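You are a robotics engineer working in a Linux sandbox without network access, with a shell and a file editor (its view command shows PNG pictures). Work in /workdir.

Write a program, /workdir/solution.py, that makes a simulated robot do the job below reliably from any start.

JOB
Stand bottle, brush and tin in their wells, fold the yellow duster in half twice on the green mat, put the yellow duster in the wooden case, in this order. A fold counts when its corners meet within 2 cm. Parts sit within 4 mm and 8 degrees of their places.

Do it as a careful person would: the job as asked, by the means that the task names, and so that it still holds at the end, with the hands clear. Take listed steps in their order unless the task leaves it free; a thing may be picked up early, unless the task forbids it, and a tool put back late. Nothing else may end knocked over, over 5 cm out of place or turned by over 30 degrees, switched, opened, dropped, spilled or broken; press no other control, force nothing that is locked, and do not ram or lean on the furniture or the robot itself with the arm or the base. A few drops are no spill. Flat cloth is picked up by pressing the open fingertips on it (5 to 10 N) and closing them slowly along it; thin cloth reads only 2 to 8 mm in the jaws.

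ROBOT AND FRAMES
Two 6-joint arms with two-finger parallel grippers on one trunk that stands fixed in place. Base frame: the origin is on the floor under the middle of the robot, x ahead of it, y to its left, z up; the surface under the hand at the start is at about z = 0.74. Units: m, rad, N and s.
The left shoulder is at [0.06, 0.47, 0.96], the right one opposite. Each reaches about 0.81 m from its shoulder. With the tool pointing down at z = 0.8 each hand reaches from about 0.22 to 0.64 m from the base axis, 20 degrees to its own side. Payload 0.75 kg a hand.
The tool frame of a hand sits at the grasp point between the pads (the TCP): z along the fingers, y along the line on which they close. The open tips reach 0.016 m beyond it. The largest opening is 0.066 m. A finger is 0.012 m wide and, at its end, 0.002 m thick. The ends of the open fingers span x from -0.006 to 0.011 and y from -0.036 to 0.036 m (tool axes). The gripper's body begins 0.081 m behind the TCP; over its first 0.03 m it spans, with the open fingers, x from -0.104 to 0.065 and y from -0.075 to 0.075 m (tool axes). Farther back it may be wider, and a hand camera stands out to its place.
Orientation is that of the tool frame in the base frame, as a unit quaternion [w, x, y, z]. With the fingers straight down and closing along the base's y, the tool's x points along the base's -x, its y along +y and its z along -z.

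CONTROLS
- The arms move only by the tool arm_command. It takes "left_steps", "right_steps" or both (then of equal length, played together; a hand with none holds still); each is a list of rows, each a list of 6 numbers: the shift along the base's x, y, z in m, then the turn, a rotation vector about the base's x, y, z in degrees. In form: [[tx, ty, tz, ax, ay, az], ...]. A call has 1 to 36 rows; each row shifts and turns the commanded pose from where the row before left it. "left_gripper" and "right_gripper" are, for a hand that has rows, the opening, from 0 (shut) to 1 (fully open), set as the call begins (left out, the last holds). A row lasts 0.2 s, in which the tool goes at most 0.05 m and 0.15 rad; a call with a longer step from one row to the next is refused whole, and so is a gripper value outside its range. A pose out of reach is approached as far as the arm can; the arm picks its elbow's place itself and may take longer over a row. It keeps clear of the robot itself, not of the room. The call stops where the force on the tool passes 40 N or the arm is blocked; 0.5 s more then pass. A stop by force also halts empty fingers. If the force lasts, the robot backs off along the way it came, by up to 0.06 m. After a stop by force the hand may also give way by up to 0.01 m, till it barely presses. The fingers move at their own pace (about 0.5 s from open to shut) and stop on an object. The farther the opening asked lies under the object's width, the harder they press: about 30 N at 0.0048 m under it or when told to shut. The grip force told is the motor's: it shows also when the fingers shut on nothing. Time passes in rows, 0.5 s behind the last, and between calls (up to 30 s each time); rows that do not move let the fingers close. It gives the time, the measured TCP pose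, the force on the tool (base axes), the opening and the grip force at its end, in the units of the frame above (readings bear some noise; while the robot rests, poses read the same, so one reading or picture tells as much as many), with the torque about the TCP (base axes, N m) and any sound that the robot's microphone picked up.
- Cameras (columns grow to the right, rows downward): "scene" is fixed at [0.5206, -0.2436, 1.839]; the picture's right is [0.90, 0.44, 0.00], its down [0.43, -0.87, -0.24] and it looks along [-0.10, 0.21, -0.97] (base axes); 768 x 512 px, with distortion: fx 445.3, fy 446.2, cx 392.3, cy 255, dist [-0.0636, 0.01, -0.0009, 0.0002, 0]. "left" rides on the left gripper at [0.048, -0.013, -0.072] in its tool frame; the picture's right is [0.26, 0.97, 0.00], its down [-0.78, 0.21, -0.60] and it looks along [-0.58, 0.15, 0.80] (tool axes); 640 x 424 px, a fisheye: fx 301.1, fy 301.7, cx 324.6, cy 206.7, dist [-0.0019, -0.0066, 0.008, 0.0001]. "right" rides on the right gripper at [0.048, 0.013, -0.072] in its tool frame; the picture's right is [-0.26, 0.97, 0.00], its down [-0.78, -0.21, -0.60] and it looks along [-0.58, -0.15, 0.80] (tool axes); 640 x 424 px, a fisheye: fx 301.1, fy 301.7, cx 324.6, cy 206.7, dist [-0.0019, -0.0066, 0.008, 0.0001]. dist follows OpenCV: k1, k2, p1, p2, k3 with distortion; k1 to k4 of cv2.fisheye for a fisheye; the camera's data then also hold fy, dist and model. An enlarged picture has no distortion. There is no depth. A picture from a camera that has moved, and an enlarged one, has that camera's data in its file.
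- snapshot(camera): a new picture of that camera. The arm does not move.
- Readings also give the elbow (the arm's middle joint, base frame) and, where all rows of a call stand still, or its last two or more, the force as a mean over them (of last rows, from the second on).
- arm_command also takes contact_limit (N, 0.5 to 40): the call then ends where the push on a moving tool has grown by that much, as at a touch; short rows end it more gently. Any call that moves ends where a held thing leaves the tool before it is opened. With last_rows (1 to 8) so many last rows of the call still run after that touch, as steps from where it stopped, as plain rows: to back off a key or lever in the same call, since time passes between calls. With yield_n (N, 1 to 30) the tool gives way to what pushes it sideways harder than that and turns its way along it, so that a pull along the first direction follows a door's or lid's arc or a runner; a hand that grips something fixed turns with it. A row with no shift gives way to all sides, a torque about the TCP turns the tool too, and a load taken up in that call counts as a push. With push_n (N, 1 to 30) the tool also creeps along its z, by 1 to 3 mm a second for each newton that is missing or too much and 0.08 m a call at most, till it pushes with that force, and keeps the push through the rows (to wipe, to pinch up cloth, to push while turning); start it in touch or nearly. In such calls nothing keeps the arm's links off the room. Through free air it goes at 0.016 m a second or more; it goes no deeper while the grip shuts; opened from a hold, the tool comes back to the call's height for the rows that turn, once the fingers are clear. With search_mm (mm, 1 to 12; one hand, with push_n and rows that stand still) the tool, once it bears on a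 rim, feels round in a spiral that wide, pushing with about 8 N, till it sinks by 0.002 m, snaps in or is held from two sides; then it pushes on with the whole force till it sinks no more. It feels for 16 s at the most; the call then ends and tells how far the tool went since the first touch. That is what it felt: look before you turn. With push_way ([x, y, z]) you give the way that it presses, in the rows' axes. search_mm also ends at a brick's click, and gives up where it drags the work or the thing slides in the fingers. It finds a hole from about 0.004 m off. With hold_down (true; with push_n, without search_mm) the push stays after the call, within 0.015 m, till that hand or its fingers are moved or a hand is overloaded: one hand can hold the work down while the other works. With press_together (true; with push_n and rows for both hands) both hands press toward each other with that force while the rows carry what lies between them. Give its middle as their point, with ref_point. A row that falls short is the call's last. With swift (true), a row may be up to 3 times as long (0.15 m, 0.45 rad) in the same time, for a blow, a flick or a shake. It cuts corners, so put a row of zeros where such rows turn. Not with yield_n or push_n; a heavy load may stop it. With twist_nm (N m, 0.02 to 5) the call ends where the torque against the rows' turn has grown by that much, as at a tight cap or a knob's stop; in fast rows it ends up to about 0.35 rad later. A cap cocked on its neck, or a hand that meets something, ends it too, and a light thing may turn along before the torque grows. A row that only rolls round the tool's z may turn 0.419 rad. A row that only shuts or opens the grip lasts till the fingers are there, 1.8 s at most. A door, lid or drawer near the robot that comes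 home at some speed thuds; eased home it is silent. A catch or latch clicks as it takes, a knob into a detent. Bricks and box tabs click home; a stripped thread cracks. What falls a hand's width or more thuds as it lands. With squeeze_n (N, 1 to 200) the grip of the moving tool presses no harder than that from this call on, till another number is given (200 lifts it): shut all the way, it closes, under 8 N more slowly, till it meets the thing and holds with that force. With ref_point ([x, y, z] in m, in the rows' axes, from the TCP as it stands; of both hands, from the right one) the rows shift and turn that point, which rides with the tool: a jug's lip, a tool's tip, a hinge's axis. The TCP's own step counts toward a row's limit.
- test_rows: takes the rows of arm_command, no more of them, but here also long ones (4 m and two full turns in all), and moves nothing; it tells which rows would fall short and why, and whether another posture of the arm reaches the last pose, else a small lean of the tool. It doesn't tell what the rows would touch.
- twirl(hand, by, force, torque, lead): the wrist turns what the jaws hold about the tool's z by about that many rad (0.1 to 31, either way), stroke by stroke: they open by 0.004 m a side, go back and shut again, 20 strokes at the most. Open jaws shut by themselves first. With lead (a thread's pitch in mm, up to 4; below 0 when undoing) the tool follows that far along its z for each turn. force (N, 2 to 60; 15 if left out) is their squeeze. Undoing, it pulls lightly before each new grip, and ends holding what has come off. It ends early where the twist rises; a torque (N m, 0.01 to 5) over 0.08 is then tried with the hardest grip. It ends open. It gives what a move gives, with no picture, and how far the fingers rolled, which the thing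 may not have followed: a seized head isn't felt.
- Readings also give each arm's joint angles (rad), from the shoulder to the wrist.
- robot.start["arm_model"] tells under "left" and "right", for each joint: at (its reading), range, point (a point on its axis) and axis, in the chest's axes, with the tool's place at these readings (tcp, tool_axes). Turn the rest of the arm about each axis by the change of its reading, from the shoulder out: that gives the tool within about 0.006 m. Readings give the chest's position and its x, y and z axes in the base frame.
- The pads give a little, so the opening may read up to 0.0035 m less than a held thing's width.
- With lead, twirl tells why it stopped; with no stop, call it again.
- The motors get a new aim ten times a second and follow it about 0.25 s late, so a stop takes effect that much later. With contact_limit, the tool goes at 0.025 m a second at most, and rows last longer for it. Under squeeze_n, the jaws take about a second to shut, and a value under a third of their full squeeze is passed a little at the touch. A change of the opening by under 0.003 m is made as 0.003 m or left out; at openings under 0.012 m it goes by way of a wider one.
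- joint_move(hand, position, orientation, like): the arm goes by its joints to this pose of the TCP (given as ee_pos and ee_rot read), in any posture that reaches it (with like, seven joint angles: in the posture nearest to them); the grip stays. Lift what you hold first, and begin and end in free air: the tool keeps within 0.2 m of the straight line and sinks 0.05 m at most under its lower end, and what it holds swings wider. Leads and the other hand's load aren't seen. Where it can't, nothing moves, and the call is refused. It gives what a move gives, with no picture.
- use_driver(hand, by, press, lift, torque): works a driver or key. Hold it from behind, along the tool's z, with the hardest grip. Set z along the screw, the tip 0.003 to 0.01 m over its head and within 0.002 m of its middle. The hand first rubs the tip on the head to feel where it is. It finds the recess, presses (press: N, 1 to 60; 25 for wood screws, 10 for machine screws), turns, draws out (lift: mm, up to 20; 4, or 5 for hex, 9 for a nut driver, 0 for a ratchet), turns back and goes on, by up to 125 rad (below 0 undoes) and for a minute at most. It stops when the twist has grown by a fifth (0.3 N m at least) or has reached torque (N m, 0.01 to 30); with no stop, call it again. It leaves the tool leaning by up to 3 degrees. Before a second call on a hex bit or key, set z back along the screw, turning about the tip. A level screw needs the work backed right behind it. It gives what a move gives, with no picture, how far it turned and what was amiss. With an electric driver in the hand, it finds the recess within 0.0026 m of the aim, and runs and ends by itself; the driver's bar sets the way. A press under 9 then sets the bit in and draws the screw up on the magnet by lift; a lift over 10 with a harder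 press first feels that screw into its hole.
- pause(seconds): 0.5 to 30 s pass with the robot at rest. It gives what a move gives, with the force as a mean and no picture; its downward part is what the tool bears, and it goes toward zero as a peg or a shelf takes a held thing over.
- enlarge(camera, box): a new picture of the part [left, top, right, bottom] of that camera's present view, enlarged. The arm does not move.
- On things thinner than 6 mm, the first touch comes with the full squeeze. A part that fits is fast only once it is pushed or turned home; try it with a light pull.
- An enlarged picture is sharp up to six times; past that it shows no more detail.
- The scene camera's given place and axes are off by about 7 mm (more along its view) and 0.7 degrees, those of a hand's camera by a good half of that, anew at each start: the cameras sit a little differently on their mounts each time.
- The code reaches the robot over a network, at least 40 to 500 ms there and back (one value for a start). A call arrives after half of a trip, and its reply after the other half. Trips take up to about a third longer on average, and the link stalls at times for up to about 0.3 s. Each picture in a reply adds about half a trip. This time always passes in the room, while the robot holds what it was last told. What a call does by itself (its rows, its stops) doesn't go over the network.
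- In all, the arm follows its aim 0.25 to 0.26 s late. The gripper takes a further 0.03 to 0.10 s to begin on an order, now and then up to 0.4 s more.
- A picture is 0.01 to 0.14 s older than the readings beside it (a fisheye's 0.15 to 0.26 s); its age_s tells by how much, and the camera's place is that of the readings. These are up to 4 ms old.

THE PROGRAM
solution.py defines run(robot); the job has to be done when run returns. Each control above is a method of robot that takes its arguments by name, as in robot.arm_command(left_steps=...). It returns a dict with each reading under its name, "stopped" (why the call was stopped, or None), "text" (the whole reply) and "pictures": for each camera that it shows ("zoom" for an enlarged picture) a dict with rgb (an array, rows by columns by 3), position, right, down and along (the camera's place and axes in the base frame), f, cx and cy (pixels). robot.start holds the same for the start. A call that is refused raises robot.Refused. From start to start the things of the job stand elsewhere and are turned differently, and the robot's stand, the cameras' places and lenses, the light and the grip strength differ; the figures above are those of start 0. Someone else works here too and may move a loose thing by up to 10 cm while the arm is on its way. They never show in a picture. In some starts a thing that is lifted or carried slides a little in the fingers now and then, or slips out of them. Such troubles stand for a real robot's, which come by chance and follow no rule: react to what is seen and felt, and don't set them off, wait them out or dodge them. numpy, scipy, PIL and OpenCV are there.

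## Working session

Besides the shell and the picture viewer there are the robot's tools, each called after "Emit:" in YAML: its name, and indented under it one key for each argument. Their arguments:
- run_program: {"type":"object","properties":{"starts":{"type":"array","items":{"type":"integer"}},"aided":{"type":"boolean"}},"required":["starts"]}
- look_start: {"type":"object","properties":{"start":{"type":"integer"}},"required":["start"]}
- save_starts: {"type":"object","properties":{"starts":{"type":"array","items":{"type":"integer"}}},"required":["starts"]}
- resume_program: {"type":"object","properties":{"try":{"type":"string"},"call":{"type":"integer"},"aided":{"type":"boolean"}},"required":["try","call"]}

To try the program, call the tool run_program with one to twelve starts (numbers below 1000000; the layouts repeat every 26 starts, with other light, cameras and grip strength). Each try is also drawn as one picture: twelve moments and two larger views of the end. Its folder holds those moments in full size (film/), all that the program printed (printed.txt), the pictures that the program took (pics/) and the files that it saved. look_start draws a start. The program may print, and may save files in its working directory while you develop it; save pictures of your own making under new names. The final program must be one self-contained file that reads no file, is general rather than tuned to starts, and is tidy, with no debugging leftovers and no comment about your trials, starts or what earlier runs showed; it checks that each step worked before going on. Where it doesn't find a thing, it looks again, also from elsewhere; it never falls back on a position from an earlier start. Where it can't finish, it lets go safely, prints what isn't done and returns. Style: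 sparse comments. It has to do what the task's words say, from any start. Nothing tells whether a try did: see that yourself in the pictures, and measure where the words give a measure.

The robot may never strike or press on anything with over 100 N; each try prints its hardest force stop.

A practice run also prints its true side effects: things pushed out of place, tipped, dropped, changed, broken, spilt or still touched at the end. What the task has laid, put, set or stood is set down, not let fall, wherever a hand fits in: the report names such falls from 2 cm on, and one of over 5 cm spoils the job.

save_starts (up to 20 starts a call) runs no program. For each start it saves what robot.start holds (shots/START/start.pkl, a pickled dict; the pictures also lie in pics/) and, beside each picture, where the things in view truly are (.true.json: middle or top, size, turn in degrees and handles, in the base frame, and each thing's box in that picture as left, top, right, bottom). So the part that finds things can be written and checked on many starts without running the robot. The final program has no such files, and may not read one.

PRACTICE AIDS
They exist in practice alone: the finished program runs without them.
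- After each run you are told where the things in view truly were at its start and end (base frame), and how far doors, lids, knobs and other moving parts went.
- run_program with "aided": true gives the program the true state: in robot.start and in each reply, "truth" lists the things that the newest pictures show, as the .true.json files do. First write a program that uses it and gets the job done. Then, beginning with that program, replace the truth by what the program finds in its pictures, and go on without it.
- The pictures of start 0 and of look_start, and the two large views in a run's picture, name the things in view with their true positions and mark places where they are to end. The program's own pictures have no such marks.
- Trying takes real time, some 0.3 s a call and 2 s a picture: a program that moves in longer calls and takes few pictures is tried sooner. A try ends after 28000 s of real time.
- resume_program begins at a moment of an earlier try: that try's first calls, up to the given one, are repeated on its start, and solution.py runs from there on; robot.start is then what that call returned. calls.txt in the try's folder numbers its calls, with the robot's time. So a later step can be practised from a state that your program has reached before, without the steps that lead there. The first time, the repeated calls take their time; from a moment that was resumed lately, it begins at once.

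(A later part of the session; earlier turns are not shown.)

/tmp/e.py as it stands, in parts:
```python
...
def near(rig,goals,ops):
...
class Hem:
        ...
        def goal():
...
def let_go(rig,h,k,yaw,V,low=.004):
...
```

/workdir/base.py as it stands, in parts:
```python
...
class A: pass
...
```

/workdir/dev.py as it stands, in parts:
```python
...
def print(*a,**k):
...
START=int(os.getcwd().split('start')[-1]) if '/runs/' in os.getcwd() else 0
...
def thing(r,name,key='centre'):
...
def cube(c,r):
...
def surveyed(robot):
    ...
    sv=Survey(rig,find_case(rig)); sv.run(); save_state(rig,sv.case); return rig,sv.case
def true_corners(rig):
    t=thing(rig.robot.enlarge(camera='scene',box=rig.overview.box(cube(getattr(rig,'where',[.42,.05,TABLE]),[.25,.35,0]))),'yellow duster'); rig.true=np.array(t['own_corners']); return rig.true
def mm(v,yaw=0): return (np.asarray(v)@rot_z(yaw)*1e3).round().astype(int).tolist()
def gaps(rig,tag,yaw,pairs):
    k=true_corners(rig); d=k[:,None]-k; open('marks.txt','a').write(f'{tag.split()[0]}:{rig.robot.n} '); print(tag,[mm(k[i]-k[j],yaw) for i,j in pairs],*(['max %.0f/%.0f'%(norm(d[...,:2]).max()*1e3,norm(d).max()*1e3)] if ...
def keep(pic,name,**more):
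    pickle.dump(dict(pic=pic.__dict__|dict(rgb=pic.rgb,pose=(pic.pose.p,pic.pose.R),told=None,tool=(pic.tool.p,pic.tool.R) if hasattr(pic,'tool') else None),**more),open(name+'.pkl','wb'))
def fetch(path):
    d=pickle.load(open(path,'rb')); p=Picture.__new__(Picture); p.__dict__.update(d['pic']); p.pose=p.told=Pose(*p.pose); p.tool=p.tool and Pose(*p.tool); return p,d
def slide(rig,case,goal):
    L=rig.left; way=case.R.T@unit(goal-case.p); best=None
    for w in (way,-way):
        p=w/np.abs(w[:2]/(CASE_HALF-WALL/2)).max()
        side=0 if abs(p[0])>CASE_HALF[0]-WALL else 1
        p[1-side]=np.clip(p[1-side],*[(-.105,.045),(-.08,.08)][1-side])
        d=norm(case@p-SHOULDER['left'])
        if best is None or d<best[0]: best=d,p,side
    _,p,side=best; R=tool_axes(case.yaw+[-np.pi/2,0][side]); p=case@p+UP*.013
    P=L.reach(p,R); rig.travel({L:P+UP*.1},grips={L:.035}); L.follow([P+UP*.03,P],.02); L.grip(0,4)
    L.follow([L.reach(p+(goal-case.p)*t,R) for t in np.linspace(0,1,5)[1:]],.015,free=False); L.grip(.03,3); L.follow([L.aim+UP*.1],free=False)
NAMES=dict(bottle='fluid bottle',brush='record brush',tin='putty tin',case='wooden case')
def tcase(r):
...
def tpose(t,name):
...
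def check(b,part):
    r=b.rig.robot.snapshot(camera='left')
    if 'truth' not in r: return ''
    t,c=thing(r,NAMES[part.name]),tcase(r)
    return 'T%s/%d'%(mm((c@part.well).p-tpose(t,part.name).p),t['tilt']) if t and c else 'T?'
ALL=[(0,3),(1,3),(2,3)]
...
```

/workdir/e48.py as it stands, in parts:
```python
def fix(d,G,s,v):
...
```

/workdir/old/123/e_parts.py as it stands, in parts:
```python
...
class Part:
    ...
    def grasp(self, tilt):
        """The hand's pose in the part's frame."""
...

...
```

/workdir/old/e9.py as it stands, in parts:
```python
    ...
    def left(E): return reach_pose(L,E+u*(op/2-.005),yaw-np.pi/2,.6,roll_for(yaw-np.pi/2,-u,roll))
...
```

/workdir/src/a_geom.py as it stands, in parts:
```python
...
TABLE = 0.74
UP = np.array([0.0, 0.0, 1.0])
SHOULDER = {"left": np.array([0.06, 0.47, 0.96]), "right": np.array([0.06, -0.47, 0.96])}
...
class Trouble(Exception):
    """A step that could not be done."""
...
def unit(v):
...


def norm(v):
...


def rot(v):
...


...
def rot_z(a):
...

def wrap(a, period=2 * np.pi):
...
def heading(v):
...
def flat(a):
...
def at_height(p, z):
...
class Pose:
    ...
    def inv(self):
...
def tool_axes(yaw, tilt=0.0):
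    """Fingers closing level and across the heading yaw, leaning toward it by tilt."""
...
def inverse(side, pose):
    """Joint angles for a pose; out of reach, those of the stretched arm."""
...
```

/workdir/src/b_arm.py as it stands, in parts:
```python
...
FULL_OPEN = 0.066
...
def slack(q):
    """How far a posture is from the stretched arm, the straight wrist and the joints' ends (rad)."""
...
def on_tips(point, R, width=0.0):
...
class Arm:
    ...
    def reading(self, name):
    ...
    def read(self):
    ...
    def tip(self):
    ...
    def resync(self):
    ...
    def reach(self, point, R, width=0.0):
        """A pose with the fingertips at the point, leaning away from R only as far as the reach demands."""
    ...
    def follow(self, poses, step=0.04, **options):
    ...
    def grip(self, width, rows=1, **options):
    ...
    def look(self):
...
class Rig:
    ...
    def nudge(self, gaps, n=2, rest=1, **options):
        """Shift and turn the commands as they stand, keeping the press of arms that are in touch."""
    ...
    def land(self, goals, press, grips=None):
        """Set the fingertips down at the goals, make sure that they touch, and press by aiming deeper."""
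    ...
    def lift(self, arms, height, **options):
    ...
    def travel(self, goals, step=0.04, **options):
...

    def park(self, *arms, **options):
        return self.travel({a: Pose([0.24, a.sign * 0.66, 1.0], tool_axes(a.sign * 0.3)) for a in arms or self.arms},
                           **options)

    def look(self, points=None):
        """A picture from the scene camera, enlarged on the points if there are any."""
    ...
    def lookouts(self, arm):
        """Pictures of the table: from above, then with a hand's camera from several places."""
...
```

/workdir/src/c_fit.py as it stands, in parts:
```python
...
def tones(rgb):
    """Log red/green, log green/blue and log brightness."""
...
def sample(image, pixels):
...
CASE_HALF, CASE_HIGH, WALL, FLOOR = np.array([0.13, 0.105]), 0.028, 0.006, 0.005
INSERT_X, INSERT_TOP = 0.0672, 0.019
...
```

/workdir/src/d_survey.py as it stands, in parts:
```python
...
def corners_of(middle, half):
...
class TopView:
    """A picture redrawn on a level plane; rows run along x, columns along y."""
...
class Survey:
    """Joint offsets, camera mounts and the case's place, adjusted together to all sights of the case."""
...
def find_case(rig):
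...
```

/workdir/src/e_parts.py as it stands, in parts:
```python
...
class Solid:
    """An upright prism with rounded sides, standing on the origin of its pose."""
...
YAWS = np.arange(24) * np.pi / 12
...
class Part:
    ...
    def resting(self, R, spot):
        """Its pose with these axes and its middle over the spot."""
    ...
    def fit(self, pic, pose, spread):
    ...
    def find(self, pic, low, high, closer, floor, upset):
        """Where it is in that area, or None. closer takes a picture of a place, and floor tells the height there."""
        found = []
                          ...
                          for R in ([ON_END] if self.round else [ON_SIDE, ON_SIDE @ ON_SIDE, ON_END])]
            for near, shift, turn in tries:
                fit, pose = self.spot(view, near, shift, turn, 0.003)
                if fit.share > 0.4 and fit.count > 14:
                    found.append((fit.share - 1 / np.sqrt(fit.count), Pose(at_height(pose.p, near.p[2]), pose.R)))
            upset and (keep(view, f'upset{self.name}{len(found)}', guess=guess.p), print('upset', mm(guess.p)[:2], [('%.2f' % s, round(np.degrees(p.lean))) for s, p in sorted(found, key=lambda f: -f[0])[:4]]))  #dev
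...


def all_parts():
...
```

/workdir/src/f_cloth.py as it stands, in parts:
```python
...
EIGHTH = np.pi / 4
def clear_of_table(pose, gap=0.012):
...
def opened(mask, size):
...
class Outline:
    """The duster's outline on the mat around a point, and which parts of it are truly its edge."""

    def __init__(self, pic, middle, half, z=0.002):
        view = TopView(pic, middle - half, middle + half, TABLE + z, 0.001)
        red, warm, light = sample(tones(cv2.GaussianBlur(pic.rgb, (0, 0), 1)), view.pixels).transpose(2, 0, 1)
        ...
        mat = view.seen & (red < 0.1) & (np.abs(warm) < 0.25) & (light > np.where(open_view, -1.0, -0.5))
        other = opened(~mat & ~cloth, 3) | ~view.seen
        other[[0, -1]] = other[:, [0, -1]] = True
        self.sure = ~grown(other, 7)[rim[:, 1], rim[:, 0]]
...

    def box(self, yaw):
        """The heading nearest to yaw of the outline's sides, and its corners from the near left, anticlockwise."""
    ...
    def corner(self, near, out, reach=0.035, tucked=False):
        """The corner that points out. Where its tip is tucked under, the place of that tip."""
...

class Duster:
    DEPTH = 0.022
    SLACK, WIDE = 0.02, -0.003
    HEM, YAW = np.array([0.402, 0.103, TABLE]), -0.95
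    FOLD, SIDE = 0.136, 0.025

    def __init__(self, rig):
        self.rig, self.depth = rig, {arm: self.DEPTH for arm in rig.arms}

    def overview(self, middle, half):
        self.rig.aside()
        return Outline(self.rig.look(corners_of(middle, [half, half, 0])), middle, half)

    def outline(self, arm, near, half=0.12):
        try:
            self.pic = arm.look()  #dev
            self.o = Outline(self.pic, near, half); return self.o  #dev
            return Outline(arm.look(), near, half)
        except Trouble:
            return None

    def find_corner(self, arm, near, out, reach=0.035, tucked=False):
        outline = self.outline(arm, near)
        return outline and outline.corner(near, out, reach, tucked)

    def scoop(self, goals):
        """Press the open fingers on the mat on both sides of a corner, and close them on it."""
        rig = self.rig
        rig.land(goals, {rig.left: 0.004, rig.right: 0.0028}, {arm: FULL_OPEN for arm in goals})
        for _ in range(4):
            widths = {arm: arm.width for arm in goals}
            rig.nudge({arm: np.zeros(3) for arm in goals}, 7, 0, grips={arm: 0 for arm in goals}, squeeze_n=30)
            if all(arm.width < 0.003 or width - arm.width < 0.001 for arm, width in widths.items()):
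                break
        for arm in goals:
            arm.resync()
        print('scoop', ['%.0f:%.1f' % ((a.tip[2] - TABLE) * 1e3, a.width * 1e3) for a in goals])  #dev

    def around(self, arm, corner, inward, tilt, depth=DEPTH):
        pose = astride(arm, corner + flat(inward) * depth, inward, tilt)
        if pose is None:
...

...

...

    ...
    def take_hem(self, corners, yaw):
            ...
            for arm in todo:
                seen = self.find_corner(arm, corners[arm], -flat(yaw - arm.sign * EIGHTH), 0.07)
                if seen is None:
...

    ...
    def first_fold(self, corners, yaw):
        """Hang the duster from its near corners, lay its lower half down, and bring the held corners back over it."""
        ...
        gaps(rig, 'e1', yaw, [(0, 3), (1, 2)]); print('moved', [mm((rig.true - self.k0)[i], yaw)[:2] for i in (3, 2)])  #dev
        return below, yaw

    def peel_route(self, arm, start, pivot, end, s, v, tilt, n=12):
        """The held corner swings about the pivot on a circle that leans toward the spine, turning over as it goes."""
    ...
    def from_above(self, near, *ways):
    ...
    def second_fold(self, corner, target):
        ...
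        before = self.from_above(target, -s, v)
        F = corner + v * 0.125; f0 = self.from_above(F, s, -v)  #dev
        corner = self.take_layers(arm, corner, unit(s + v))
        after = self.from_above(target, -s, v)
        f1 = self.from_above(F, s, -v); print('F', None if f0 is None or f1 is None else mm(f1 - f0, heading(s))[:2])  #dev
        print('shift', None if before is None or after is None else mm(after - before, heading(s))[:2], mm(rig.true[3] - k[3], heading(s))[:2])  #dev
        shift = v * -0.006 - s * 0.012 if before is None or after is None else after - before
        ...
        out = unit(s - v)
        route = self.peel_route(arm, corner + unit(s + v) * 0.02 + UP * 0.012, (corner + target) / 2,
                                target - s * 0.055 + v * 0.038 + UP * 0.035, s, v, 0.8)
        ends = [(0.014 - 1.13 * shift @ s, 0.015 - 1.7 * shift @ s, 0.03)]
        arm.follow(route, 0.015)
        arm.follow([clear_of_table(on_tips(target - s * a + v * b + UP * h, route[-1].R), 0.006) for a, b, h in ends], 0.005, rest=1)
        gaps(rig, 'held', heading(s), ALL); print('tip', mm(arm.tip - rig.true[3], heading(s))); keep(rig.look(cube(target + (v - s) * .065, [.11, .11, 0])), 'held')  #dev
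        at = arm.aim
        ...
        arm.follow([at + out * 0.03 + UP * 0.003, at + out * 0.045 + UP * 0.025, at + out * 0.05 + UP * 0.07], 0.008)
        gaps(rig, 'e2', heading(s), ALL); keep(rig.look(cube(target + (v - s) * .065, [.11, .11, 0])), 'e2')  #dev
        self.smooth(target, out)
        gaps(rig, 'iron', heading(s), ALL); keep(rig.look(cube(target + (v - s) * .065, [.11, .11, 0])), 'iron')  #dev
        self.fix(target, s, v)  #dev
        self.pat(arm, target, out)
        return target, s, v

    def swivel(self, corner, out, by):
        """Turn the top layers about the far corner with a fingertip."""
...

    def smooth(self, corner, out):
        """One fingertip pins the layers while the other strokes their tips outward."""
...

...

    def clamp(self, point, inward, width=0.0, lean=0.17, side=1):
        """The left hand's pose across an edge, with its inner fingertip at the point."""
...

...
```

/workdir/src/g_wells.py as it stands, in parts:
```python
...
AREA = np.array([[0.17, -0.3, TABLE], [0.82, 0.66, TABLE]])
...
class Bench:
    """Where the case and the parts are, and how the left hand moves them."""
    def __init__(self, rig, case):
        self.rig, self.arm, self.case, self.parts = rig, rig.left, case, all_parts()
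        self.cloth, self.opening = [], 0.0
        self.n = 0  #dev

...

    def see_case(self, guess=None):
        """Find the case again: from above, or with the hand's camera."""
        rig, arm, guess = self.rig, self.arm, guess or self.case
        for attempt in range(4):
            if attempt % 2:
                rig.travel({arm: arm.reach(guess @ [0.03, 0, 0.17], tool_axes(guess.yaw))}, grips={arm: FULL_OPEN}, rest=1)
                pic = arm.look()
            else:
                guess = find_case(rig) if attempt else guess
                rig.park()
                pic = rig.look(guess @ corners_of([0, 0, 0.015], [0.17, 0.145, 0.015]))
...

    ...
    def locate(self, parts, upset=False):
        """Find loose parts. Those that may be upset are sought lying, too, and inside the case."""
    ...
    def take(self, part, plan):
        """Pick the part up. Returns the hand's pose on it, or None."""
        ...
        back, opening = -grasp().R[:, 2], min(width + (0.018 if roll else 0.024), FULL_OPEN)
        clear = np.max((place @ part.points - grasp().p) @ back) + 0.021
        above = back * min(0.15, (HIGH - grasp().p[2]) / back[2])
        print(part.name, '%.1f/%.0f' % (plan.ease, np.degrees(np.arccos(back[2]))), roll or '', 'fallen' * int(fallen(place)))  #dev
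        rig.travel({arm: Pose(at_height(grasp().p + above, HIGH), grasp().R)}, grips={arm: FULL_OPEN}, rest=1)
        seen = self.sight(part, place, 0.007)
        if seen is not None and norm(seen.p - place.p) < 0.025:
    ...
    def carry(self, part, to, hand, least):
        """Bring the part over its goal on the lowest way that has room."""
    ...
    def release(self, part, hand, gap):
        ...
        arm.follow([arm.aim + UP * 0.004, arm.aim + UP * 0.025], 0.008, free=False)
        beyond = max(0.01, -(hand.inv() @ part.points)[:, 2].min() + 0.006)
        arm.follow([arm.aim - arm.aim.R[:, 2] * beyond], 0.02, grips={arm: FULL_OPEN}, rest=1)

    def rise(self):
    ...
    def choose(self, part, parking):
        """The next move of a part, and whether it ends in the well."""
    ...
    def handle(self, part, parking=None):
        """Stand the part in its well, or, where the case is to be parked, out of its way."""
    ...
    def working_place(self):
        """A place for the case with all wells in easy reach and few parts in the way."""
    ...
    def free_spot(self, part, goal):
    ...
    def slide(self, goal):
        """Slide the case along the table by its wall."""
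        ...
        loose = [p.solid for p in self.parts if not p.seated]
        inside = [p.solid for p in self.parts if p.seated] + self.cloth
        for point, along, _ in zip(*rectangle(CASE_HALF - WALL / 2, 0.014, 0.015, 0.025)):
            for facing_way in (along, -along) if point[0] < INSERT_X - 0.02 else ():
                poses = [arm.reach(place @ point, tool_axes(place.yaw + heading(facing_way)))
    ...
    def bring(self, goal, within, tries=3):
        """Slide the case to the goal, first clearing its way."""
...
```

```bash
cd /workdir && cat > ed.py <<'E'
def sub(path,a,b,n=1):
    s=open(path).read(); assert s.count(a)>=1,(path,a); open(path,'w').write(s.replace(a,b) if n==0 else s.replace(a,b,n))
def between(path,a,b,new):
    s=open(path).read(); i=s.index(a); j=len(s) if b is None else s.index(b,i); open(path,'w').write(s[:i]+new+s[j:])
E
python3 - <<'E'
from ed import *
f='src/g_wells.py'
sub(f,"@ back) + 0.021","@ back) + 0.029")
sub(f,"[:, 2].min() + 0.006)","[:, 2].min() + 0.014)")
sub(f,"""grasp().R)}, grips={arm: FULL_OPEN}, rest=1)
        seen =""","""grasp().R)}, grips={arm: FULL_OPEN})
        arm.follow([grasp() + above], rest=1)
        seen =""")
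sub('src/e_parts.py',"            for near, shift, turn in tries:\n","            for i, (near, shift, turn) in enumerate(tries):\n")
sub('src/e_parts.py',"found.append((fit.share - 1 / np.sqrt(fit.count), Pose(at_height(pose.p, near.p[2]), pose.R)))",
"""score = fit.share - 1 / np.sqrt(fit.count) + 0.05 * (i == 0)
                    found.append((score, Pose(at_height(pose.p, near.p[2]), pose.R)))""")

f='src/f_cloth.py'
sub(f,'''    """The duster's outline on the mat around a point, and which parts of it are truly its edge."""

    def __init__(self, pic, middle, half, z=0.002):
        view = TopView(pic, middle - half, middle + half, TABLE + z, 0.001)''','''    """The duster's outline around a point, and which parts of it are truly its edge."""

    def __init__(self, pic, middle, half, on_mat=True):
        view = TopView(pic, middle - half, middle + half, TABLE + 0.002, 0.001)''')
sub(f,"        other = opened(~mat & ~cloth, 3) | ~view.seen\n","        other = opened(~mat & ~cloth & (on_mat | ~open_view), 3) | ~view.seen\n")
between(f,"class Duster:","    def scoop(",'''class Duster:
    DEPTH, SLACK = 0.022, 0.02
    HEM, YAW = np.array([0.402, 0.103, TABLE]), -0.95

    def __init__(self, rig):
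        self.rig, self.depth, self.width = rig, {}, None
        self.V = START  #dev

    def overview(self, middle, half):
        self.rig.park()
        return Outline(self.rig.look(corners_of(middle, [half, half, 0])), middle, half)

    def find(self):
        """The heading and the corners of the open duster."""
        for i, pic in enumerate(self.rig.lookouts(self.rig.right)):
            try:
                outline = Outline(pic, np.array([0.55, -0.15, TABLE]), 0.45)
                outline = outline if i else self.overview(outline.points.mean(0), 0.24)
            except Trouble:
                continue
            yaw, corners = outline.box(0)
            sides = norm(corners - np.roll(corners, 1, 0))
            print('duster', i, '%.3f' % outline.area, mm(np.r_[sides[:3]]))  #dev
            if sides.min() > 0.2 and outline.area > 0.85 * sides[0] * sides[1]:
                return yaw, corners
        raise Trouble("the duster is not seen lying open")

    def outline(self, arm, near, half=0.12, on_mat=True):
        try:
            self.pic = arm.look(); self.o = Outline(self.pic, near, half, on_mat); return self.o  #dev
            return Outline(arm.look(), near, half, on_mat)
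        except Trouble:
            return None

    def find_corner(self, arm, near, out, reach=0.035, tucked=False, on_mat=True):
        outline = self.outline(arm, near, on_mat=on_mat)
        return outline and outline.corner(near, out, reach, tucked)

    def drag(self, corner, out, by):
        """Draw the open duster along with the fingertips pressed on a corner."""
        rig, arm = self.rig, self.rig.right
        pose = arm.reach(corner - out * 0.04 + UP * 0.001, tool_axes(heading(out) - np.pi / 2))
        rig.travel({arm: pose + UP * 0.06}, grips={arm: 0})
        rig.land({arm: pose}, {arm: 0.0015})
        rig.nudge({arm: out * by}, int(by / 0.006) + 1)
        rig.lift([arm], 0.06)

''')
sub(f,"-flat(yaw - arm.sign * EIGHTH), 0.07)","-flat(yaw - arm.sign * EIGHTH), 0.07, on_mat=False)")
sub(f,'''        route = self.peel_route(arm, corner''','''        route = self.peel_route(arm, corner''')
between(f,"        ends = [(0.014","        gaps(rig, 'held'",'''        end = target - s * (0.009 - 1.13 * shift @ s) + v * (0.022 - 1.7 * shift @ s) + UP * 0.03
        arm.follow(route, 0.015)
        arm.follow([clear_of_table(on_tips(end, route[-1].R), 0.006)], 0.005, rest=1)
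        if arm.width < 0.0003:
            raise Trouble("the duster slipped out of the hand")
''')
between(f,"    def swivel(self","    def smooth(","")
sub(f,"        self.fix(target, s, v)  #dev\n","")
sub(f,"; print('tip', mm(arm.tip - rig.true[3], heading(s))); keep(rig.look(cube(target + (v - s) * .065, [.11, .11, 0])), 'held')","")
sub(f,"; keep(rig.look(cube(target + (v - s) * .065, [.11, .11, 0])), 'e2')","")
sub(f,"; keep(rig.look(cube(target + (v - s) * .065, [.11, .11, 0])), 'iron')","")
sub(f,"        return target, s, v\n","        return target + (v - s) * 0.065, heading(s)\n")
sub(f,"        return below, yaw\n","        return middle + flat(yaw) * drop / 4, yaw\n")
sub(f,"        F = corner + v * 0.125; f0 = self.from_above(F, s, -v)  #dev\n","")
sub(f,"        f1 = self.from_above(F, s, -v); print('F', None if f0 is None or f1 is None else mm(f1 - f0, heading(s))[:2])  #dev\n","")
between(f,"    def clamp(self",None,'''    def folded(self, middle, yaw, size):
        """The outline, its heading and its corners, where the duster has about the size that the fold should leave."""
        outline = self.overview(middle, max(size) / 2 + 0.07)
        yaw, corners = outline.box(yaw)
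        seen = np.ptp(outline.points @ rot_z(yaw), axis=0)[:2]
        print('size', mm(np.r_[seen - size, 0])[:2])  #dev
        if np.abs(seen - size).max() > 0.055:
            raise Trouble("a fold of the duster did not hold")
        return outline, yaw, corners

    def fold(self):
        """Fold the duster twice. Returns the middle of the last fold's edge, and the way from there across the duster."""
        rig = self.rig
        for attempts_left in range(4, -1, -1):
            yaw, corners = self.find()
            short = norm((corners[0] - SHOULDER[rig.left.side])[:2]) - 0.65
            if short > 0.012 and attempts_left:
                self.drag(corners[0], unit(corners[0] - corners[2]), short + 0.01)
                continue
            size = np.ptp(corners @ rot_z(yaw), axis=0)[:2] / [2, 1]
            try:
                _, yaw, corners = self.folded(*self.first_fold(corners, yaw), size)
                break
            except Trouble as trouble:
                print('AGAIN', trouble)  #dev
                if not attempts_left:
                    raise trouble
                rig.let_go()
        outline, yaw, corners = self.folded(*self.second_fold(corners[1], corners[0]), size[::-1] / [2, 1])
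        gaps(rig, 'MAT', yaw, ALL); keep(outline.pic, 'mat', true=true_corners(rig))  #dev
        edge = (corners[0] + corners[1]) / 2
        return edge - flat(yaw) * (outline.edge(edge, -flat(yaw), 0.02) or 0), flat(yaw)

    def clamp(self, point, inward, width=0.0, lean=0.17):
        """The left hand's pose across an edge, with its inner fingertip at the point."""
        R = rot(np.cross(inward, UP) * lean)
        return self.rig.left.reach(point - R @ inward * width / 2, R @ tool_axes(heading(inward) + np.pi / 2))

    def take_stack(self, edge, inward):
        """The inner fingertip stays on the layers while the outer one sweeps their folded edge up against it."""
        rig, arm, width = self.rig, self.rig.left, 0.033
        roll = wrap(heading(inward) - heading(edge - inward * 0.04 - SHOULDER[arm.side])) + np.pi / 2
        inward = rot_z(-max(0, roll - 2.72)) @ inward
        for depth in (0.02, 0.022, 0.018):
            rig.travel({arm: self.clamp(edge + inward * 0.01 + UP * 0.05, inward, width)}, grips={arm: width}, rest=1)
            outline = self.outline(arm, edge)
            edge = edge - inward * ((outline and outline.edge(edge, -inward, 0.02)) or 0)
            point = edge + inward * depth
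            rig.land({arm: self.clamp(point + UP * width * 0.17, inward, width)}, {arm: 0.003})
            for opening in [*np.linspace(width, 0.009, 6)[1:], 0.0]:
                ahead = (point - arm.tip) @ inward - max(opening, 0.004) / 2 + 0.001
                rig.nudge({arm: inward * np.clip(ahead, 0, 0.008)}, 2, 1, grips={arm: opening})
            rig.nudge({arm: np.zeros(3)}, 2, 0)
            arm.resync()
            gaps(rig, 'shut3 %.1f' % (arm.width * 1e3), heading(inward), ALL)  #dev
            if arm.width > 0.0012:
                arm.follow([self.clamp(point - inward * 0.005 + UP * 0.02, inward),
                            self.clamp(point - inward * 0.03 + UP * 0.045, inward, 0, 0.45)], 0.01, free=False, holding=True)
                if arm.width > 0.0005:
                    return
            rig.lift([arm], 0.05, grips={arm: width})
        raise Trouble("the folded duster could not be picked up")

    def stow(self, edge, inward, case):
        """Draw the duster by its folded edge over the wall into the case."""
        rig, arm = self.rig, self.rig.left
        self.take_stack(edge, inward)
        rig.where = [.45, .3, TABLE]; gaps(rig, 'lifted', heading(inward), ALL)  #dev
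        way, middle = case.R[:, 1], case @ [-0.037, 0, 0]
        route = [(-0.22, 0.05, 0.45), (-0.12, 0.06, 0.45), (0.0, 0.06, 0.45), (0.045, 0.045, 0.35), (0.056, 0.016, 0.2)]
        arm.follow([self.clamp(middle - way * 0.22 + UP * 0.05, -way, 0, .45)], 0.015, holding=True); gaps(rig, 'turned', heading(-way), ALL)  #dev
        arm.follow([self.clamp(middle + way * ahead + UP * high, -way, 0, lean) for ahead, high, lean in route], 0.015,
                   holding=True, rest=1)
        if arm.width < 0.0005:
            raise Trouble("the folded duster slipped out of the hand")
        arm.grip(0.018, 5)
        arm.follow([arm.aim + UP * 0.02, arm.aim + UP * 0.09], 0.01)
        gaps(rig, 'CASE', heading(-way), ALL)  #dev


def duster_in(case, pic):
    """The room that the duster takes, in the case's frame, if it lies inside the walls."""
    view = TopView(pic, case.p - 0.2, case.p + 0.2, TABLE + FLOOR + 0.006, 0.002)
    red, warm, _ = sample(tones(cv2.GaussianBlur(pic.rgb, (0, 0), 1)), view.pixels).transpose(2, 0, 1)
    points = case.inv() @ view.points
    yellow = opened(view.seen & (sample(pic.hidden, view.pixels) == 0) & (warm > 1.2 * red + 0.1) & (red > 0), 3)
    labels = cv2.connectedComponents((yellow & (points[..., 0] < INSERT_X)).astype(np.uint8))[1]
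    cloth = points[labels == np.bincount(labels.ravel(), labels.ravel() > 0).argmax()][:, :2] * labels.any()
    low, high = np.percentile(cloth, [1, 99], axis=0)
    print('in case', len(cloth), mm(np.r_[low, 0])[:2], mm(np.r_[high, 0])[:2]); keep(pic, 'case', case=(case.p, case.R))  #dev
    if (high - low).min() < 0.06 or (np.maximum(-low, high) > CASE_HALF + 0.01).any():
        return None
    return Solid(Pose(np.r_[(low + high) / 2, 0]), (high - low) / 2, 0.02)
''')

f='src/b_arm.py'
sub(f,"    def park(self",'''    def let_go(self):
        """Lower whatever is held, open the hands and raise them."""
        for arm in self.arms:
            arm.resync()
            if 0.0003 < arm.width < 0.045 and arm.reading("grip_force") > 5:
                arm.follow([arm.aim - UP * max(0, arm.tip[2] - TABLE - 0.012)], 0.01, free=False, contact_limit=8)
            arm.grip(min(arm.width + 0.02, FULL_OPEN), 4)
            if arm.tip[2] < TABLE + 0.13:
                self.lift([arm], TABLE + 0.15 - arm.tip[2])

    def park(self''')

f='src/g_wells.py'
sub(f,"self.cloth, self.opening = [], 0.0","self.cloth, self.opening = None, 0.0")
sub(f,"        inside = [p.solid for p in self.parts if p.seated] + self.cloth\n","""        inside = [p.solid for p in self.parts if p.seated]
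        inside += [Solid(self.case @ self.cloth.pose, self.cloth.half, self.cloth.height)] if self.cloth else []
""")
between(f,"            if attempt % 2:\n","            else:\n                guess = find_case","""            if attempt % 2:
                pic = self.look_into(guess)
""")
sub(f,"rig, arm, guess = self.rig, self.arm, guess or self.case","rig, guess = self.rig, guess or self.case")
sub(f,"    def see_case(self",'''    def look_into(self, case):
        self.rig.travel({self.arm: self.arm.reach(case @ [0.02, 0, 0.19], tool_axes(case.yaw, -0.2))},
                        grips={self.arm: FULL_OPEN}, rest=1)
        return self.arm.look()

    def see_case(self''')
open('src/h_job.py','w').write('''

# ---------------------------------------------------------------- the job

PARKING = Pose([0.4, 0.52, TABLE])


def job(rig, todo):
    """Does the steps, and strikes each from the list when it is done."""
    bench = Bench(rig, Survey(rig, find_case(rig)).run())
    bench.see_case()
    home = bench.case
    bench.locate(bench.parts)
    bench.bring(bench.working_place(), 0.02)
    for part in bench.parts:
        bench.handle(part)
        todo.pop(0)

    bench.bring(PARKING, 0.02)
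    duster = Duster(rig)
    edge, inward = duster.fold()
    todo.pop(0)
    duster.stow(edge, inward, bench.case)
    bench.cloth = duster_in(bench.case, bench.look_into(bench.case))

    bench.bring(home, 0.005)
    print('HOME', mm(bench.case.p - home.p)[:2], '%.1f' % np.degrees(bench.case.yaw - home.yaw)); rig.where = home.p; gaps(rig, 'END', home.yaw - np.pi / 2, ALL)  #dev
    todo.pop()
    rig.park()
    if duster_in(bench.case, rig.look(bench.case @ corners_of([0, 0, 0.015], [0.2, 0.17, 0.015]))) is None:
        raise Trouble("the duster is not seen inside the case")
    todo.pop()


def run(robot):
    rig = Rig(robot)
    todo = [f"stand the {part.name} in its well" for part in all_parts()]
    todo += ["fold the duster twice", "put the duster in the case", "bring the case back to its place"]
    try:
        job(rig, todo)
    except (Trouble, robot.Refused) as trouble:
        rig.let_go()
        rig.park()
        print(f"Stopped: {trouble}. Not done: {'; '.join(todo)}.")
''')

f='dev.py'
sub(f,"def true_corners(rig):\n","def true_corners(rig):\n    if 'truth' not in rig.robot.start: rig.true=np.zeros((4,3)); return rig.true\n")
sub(f,"rig.true=np.array(t['own_corners'])","rig.true=np.array(t['own_corners']) if t and 'own_corners' in t else np.zeros((4,3))")
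sub(f,"def gaps(rig,tag,yaw,pairs):\n","def gaps(rig,tag,yaw,pairs):\n    if 'truth' not in rig.robot.start: return\n")
sub(f,"    r=b.rig.robot.snapshot(camera='left')\n    if 'truth' not in r: return ''\n","    if 'truth' not in b.rig.robot.start: return ''\n    r=b.rig.robot.snapshot(camera='left')\n")
between(f,"def slide(rig,case,goal):","NAMES=","")
E
cat > q1.py <<'E'
def run(robot):
    rig,case=surveyed(robot); b=Bench(rig,case); b.see_case(); b.locate(b.parts)
    b.bring(b.working_place(),.02); rng=np.random.default_rng(START)
    for part in b.parts:
        if part.name=='tin' and START%2: continue
        # knock it over with a fingertip
        a=rng.uniform(0,6.28); L=rig.left
        if not part.round: a=part.pose.yaw+np.pi/2*rng.choice([-1,1])
        spot=b.free_spot(part,b.case)
        plan=b.plan(part,[part.resting(rot_z(a),spot)] if not part.round else [part.resting(rot_z(y),spot) for y in YAWS])
        hand=b.take(part,plan)
        if hand is None: b.locate([part]); continue
        b.carry(part,plan.goal,hand,.05)
        P=L.aim; axis=P.R[:,0] if not part.round else P.R[:,1]; sg=max((-1,1),key=lambda s:slack(inverse('left',Pose(P.p,rot(axis*s*.7)@P.R))))
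        L.follow([Pose(P.p,rot(axis*sg*{'bottle':.5,'brush':.8,'tin':.95}[part.name])@P.R)]); L.grip(.066,4); b.rise()
        part.pose=None; b.locate([part],True); r=robot.snapshot(camera='scene'); t=thing(r,NAMES[part.name]); print('TRUE',t and (t['centre'],t['tilt'],t['yaw']),mm(part.pose@(UP*part.height/2)),part.pose.R[:,2])
        b.handle(part)
    rig.park()
    r=robot.snapshot(camera='scene'); c=tcase(r); print('END',[(mm((c@p.well).p-tpose(t,p.name).p)[2],t['tilt']) for p in b.parts for t in [thing(r,NAMES[p.name])] if t and c])
E
./mk.sh q1.py && python3 - <<'E'
exec(open('/workdir/base.py').read())
import time
# offline: find the two fallen parts in the saved pictures, and plan
for f,i in [('runs/048_start18/locateNone.pkl',0),('runs/051_start7/locateNone.pkl',1),('runs/048_start18/locate(0.3, 0.05).pkl',0),('runs/051_start7/brush10_see.pkl',1)]:
    p,d=fetch(f); part=all_parts()[i]; t=time.time(); keep=lambda *a,**k:None
    part.pose=part.find(p,*AREA,lambda x:p,lambda x:TABLE,True); print(f,part.pose and (part.pose.p,part.pose.R[:,2]),time.time()-t)
    if part.pose:
        b=Bench.__new__(Bench); b.parts=[part]; b.case=Pose([.36,.1,TABLE]); b.arm=A(); b.arm.side='left'
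        for k in range(3):
            t=time.time(); pl,w=b.choose(part,None); print(' plan',round(pl.ease,2),pl.roll,w,(pl.place@pl.hand).R[:,2],(pl.goal@pl.hand).R[:,2],pl.goal.p,pl.goal.R[:,2],round(time.time()-t,1)); part.pose=pl.goal
            if w: break
part=all_parts()[1]; part.pose=Pose([.219,.2,TABLE],rot_z(np.radians(-72))); b.parts=[part]; b.case=Pose([.42,.13,TABLE]); pl,w=b.choose(part,None); print(pl.ease,pl.roll,w)
E
```

```text
upset [598, 194] [('0.85', 90), ('0.84', 90), ('0.84', 90), ('0.83', 90)]
runs/048_start18/locateNone.pkl (array([0.6189, 0.1992, 0.756 ]), array([-0.7598, -0.6502,  0.    ])) 1.8585231304168701
 plan 0.74 0 False [ 0.3799  0.3251 -0.866 ] [-0.2241 -0.8365 -0.5   ] [0.54 0.29 0.74] [0. 0. 1.] 0.2
 plan 1.19 0 True [ 0.  0. -1.] [ 0.  0. -1.] [0.457  0.1735 0.745 ] [0. 0. 1.] 0.2
upset [454, 128] [('0.76', 90), ('0.71', 90), ('0.71', 90), ('0.71', 90)]
runs/051_start7/locateNone.pkl (array([0.4294, 0.1093, 0.755 ]), array([ 0.9996, -0.029 ,  0.    ])) 6.2938690185546875
 plan -0.19 0 False [-0. -0. -1.] [ 0.  0. -1.] [0.41   0.2738 0.755 ] [0.5249 0.8512 0.    ] 1.1
 plan 1.3 0 False [-0.2911  0.1795 -0.9397] [-0.6645 -0.6645 -0.342 ] [0.4066 0.3034 0.78  ] [ 0.7071 -0.7071  0.    ] 0.5
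 plan 1.29 0 False [-0.4545  0.4545 -0.766 ] [-0.383  -0.6634 -0.6428] [0.4  0.31 0.74] [0. 0. 1.] 0.5
upset [526, 144] [('0.77', 90), ('0.41', 90)]
runs/048_start18/locate(0.3, 0.05).pkl (array([0.6161, 0.1996, 0.756 ]), array([-0.7545, -0.6563,  0.    ])) 1.645094871520996
 plan 0.79 0 False [ 0.3772  0.3282 -0.866 ] [-0.2241 -0.8365 -0.5   ] [0.54 0.29 0.74] [0. 0. 1.] 0.2
 plan 1.19 0 True [ 0.  0. -1.] [ 0.  0. -1.] [0.457  0.1735 0.745 ] [0. 0. 1.] 0.2
upset [464, 366] [('0.85', 90), ('0.84', 90), ('0.84', 90), ('0.84', 90)]
runs/051_start7/brush10_see.pkl (array([0.4463, 0.3508, 0.755 ]), array([0.6446, 0.7646, 0.    ])) 5.705520153045654
 plan 1.29 0 False [-0.2615  0.2204 -0.9397] [ 0.      0.9397 -0.342 ] [0.459 0.35  0.78 ] [-1.  0.  0.] 0.5
 plan 1.31 0 False [ 0.766   0.     -0.6428] [ 0.4545  0.4545 -0.766 ] [0.46 0.35 0.74] [0. 0. 1.] 0.5
 plan 0.78 0 True [ 0.  0. -1.] [ 0.  0. -1.] [0.457  0.1019 0.745 ] [0. 0. 1.] 0.1
0.20906774057196875 0.36 True
```

Emit:
run_program:
  starts: [5,18,10,7]
  aided: true

```text
start 5: the program ran to its end; ended at 361 s after 191 calls; force stops 0; side effects: none; picture: runs/124_start5/film.png
truly, at the start (base frame, m): fluid bottle middle [0.699, 0.239, 0.782], turned 128.0 degrees; record brush middle [0.219, 0.2, 0.759], turned -72.0 degrees; putty tin middle [0.565, 0.284, 0.757], turned -22.0 degrees; yellow duster middle [0.568, -0.205, 0.74], its own corners [[0.402, -0.096, 0.741], [0.479, -0.374, 0.741], [0.725, -0.312, 0.741], [0.648, -0.034, 0.743]], 100% lying open; green mat top [0.435, -0.03, 0.74], turned 90.0 degrees; wooden case top [0.496, 0.11, 0.745], turned -90.0 degrees; wooden case middle [0.525, 0.11, 0.755], turned -90.0 degrees
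truly, at the end (base frame, m): fluid bottle middle [0.521, 0.205, 0.787], turned 123.0 degrees; record brush middle [0.52, 0.132, 0.764], turned -90.0 degrees; putty tin middle [0.565, 0.284, 0.757], turned -22.0 degrees; yellow duster middle [0.568, -0.205, 0.74], its own corners [[0.402, -0.096, 0.741], [0.479, -0.374, 0.741], [0.725, -0.312, 0.741], [0.648, -0.034, 0.743]], 100% lying open; green mat top [0.435, -0.03, 0.74], turned 90.0 degrees; wooden case top [0.392, 0.132, 0.745], turned -91.0 degrees; switch spacer middle [0.475, -0.668, 0.807], turned -90.0 degrees; switch spacer middle [0.475, -0.732, 0.807], turned -90.0 degrees; green wafer middle [0.475, -0.7, 0.795], turned -90.0 degrees; switch spacer middle [0.475, -0.668, 0.783], turned -90.0 degrees; selector base middle [0.475, -0.7, 0.8], turned -90.0 degrees; scrap tray middle [0.49, -0.5, 0.752], turned -90.0 degrees; new wafer middle [0.45, -0.895, 0.765], turned -90.0 degrees

start 18: the program ran to its end; ended at 451 s after 307 calls; force stops 0; side effects: none; picture: runs/124_start18/film.png
truly, at the start (base frame, m): fluid bottle middle [0.676, 0.212, 0.782], turned 67.0 degrees; record brush middle [0.582, 0.241, 0.759], turned 87.0 degrees; putty tin middle [0.292, 0.098, 0.757], turned -62.0 degrees; yellow duster middle [0.486, -0.209, 0.74], its own corners [[0.345, -0.069, 0.741], [0.365, -0.357, 0.741], [0.618, -0.346, 0.741], [0.598, -0.057, 0.743]], 100% lying open; green mat top [0.435, -0.08, 0.74], turned 90.0 degrees; wooden case top [0.496, 0.06, 0.745], turned -90.0 degrees; wooden case middle [0.525, 0.06, 0.755], turned -90.0 degrees
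truly, at the end (base frame, m): fluid bottle middle [0.46, 0.14, 0.787], turned -74.0 degrees; record brush middle [0.541, 0.212, 0.759], turned -3.0 degrees; putty tin middle [0.304, 0.264, 0.757], turned -47.0 degrees; yellow duster middle [0.486, -0.209, 0.74], its own corners [[0.345, -0.069, 0.741], [0.365, -0.357, 0.741], [0.618, -0.346, 0.741], [0.598, -0.057, 0.743]], 100% lying open; green mat top [0.435, -0.08, 0.74], turned 90.0 degrees; wooden case top [0.333, 0.065, 0.745], turned -89.0 degrees; switch spacer middle [0.475, -0.718, 0.807], turned -90.0 degrees; green wafer middle [0.475, -0.75, 0.795], turned -90.0 degrees; switch spacer middle [0.475, -0.718, 0.783], turned -90.0 degrees; switch spacer middle [0.475, -0.782, 0.807], turned -90.0 degrees; selector base middle [0.475, -0.75, 0.8], turned -90.0 degrees; scrap tray middle [0.49, -0.55, 0.752], turned -90.0 degrees; new wafer middle [0.45, -0.945, 0.765], turned -90.0 degrees

start 10: the program ran to its end; ended at 381 s after 238 calls; force stops 0; side effects: none; picture: runs/124_start10/film.png
truly, at the start (base frame, m): fluid bottle middle [0.644, 0.43, 0.782], turned 54.0 degrees; record brush middle [0.479, 0.422, 0.759], turned 15.0 degrees; putty tin middle [0.575, 0.385, 0.757], turned -39.0 degrees; yellow duster middle [0.55, -0.104, 0.74], its own corners [[0.44, 0.063, 0.741], [0.401, -0.224, 0.741], [0.651, -0.264, 0.741], [0.691, 0.022, 0.743]], 100% lying open; green mat top [0.435, 0.07, 0.74], turned 90.0 degrees; wooden case top [0.496, 0.21, 0.745], turned -90.0 degrees; wooden case middle [0.525, 0.21, 0.755], turned -90.0 degrees
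truly, at the end (base frame, m): fluid bottle middle [0.554, 0.283, 0.787], turned -153.0 degrees; record brush middle [0.554, 0.211, 0.764], turned 90.0 degrees; putty tin middle [0.554, 0.136, 0.762], turned 18.0 degrees; yellow duster middle [0.55, -0.104, 0.74], its own corners [[0.44, 0.063, 0.741], [0.401, -0.224, 0.741], [0.651, -0.264, 0.741], [0.691, 0.022, 0.743]], 100% lying open; green mat top [0.435, 0.07, 0.74], turned 90.0 degrees; wooden case top [0.425, 0.21, 0.745], turned -90.0 degrees; switch spacer middle [0.475, -0.632, 0.807], turned -90.0 degrees; green wafer middle [0.475, -0.6, 0.795], turned -90.0 degrees; switch spacer middle [0.475, -0.568, 0.807], turned -90.0 degrees; switch spacer middle [0.475, -0.568, 0.783], turned -90.0 degrees; new wafer middle [0.45, -0.795, 0.765], turned -90.0 degrees; selector base middle [0.475, -0.6, 0.8], turned -90.0 degrees; scale plate middle [0.545, -0.795, 0.764], turned -90.0 degrees; parking board middle [0.55, -0.795, 0.751], turned -90.0 degrees

start 7: the program ran to its end; ended at 292 s after 188 calls; force stops 2, the hardest at 47 N; side effects: none; picture: runs/124_start7/film.png
truly, at the start (base frame, m): fluid bottle middle [0.598, 0.258, 0.782], turned -57.0 degrees; record brush middle [0.428, 0.308, 0.759], turned -35.0 degrees; putty tin middle [0.57, 0.319, 0.757], turned -83.0 degrees; yellow duster middle [0.516, -0.206, 0.74], its own corners [[0.422, -0.03, 0.741], [0.356, -0.311, 0.741], [0.602, -0.375, 0.741], [0.668, -0.093, 0.743]], 100% lying open; green mat top [0.435, -0.03, 0.74], turned 90.0 degrees; wooden case top [0.496, 0.11, 0.745], turned -90.0 degrees; wooden case middle [0.525, 0.11, 0.755], turned -90.0 degrees
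truly, at the end (base frame, m): fluid bottle middle [0.456, 0.183, 0.787], turned -178.0 degrees; record brush middle [0.458, 0.112, 0.764], turned 92.0 degrees; putty tin middle [0.57, 0.319, 0.757], turned -83.0 degrees; yellow duster middle [0.516, -0.206, 0.74], its own corners [[0.422, -0.03, 0.741], [0.356, -0.311, 0.741], [0.602, -0.375, 0.741], [0.668, -0.093, 0.743]], 100% lying open; green mat top [0.435, -0.03, 0.74], turned 90.0 degrees; wooden case top [0.332, 0.106, 0.745], turned -88.0 degrees; switch spacer middle [0.475, -0.668, 0.807], turned -90.0 degrees; switch spacer middle [0.475, -0.732, 0.807], turned -90.0 degrees; green wafer middle [0.475, -0.7, 0.795], turned -90.0 degrees; switch spacer middle [0.475, -0.668, 0.783], turned -90.0 degrees; selector base middle [0.475, -0.7, 0.8], turned -90.0 degrees; scrap tray middle [0.49, -0.5, 0.752], turned -90.0 degrees; new wafer middle [0.45, -0.895, 0.765], turned -90.0 degrees
```

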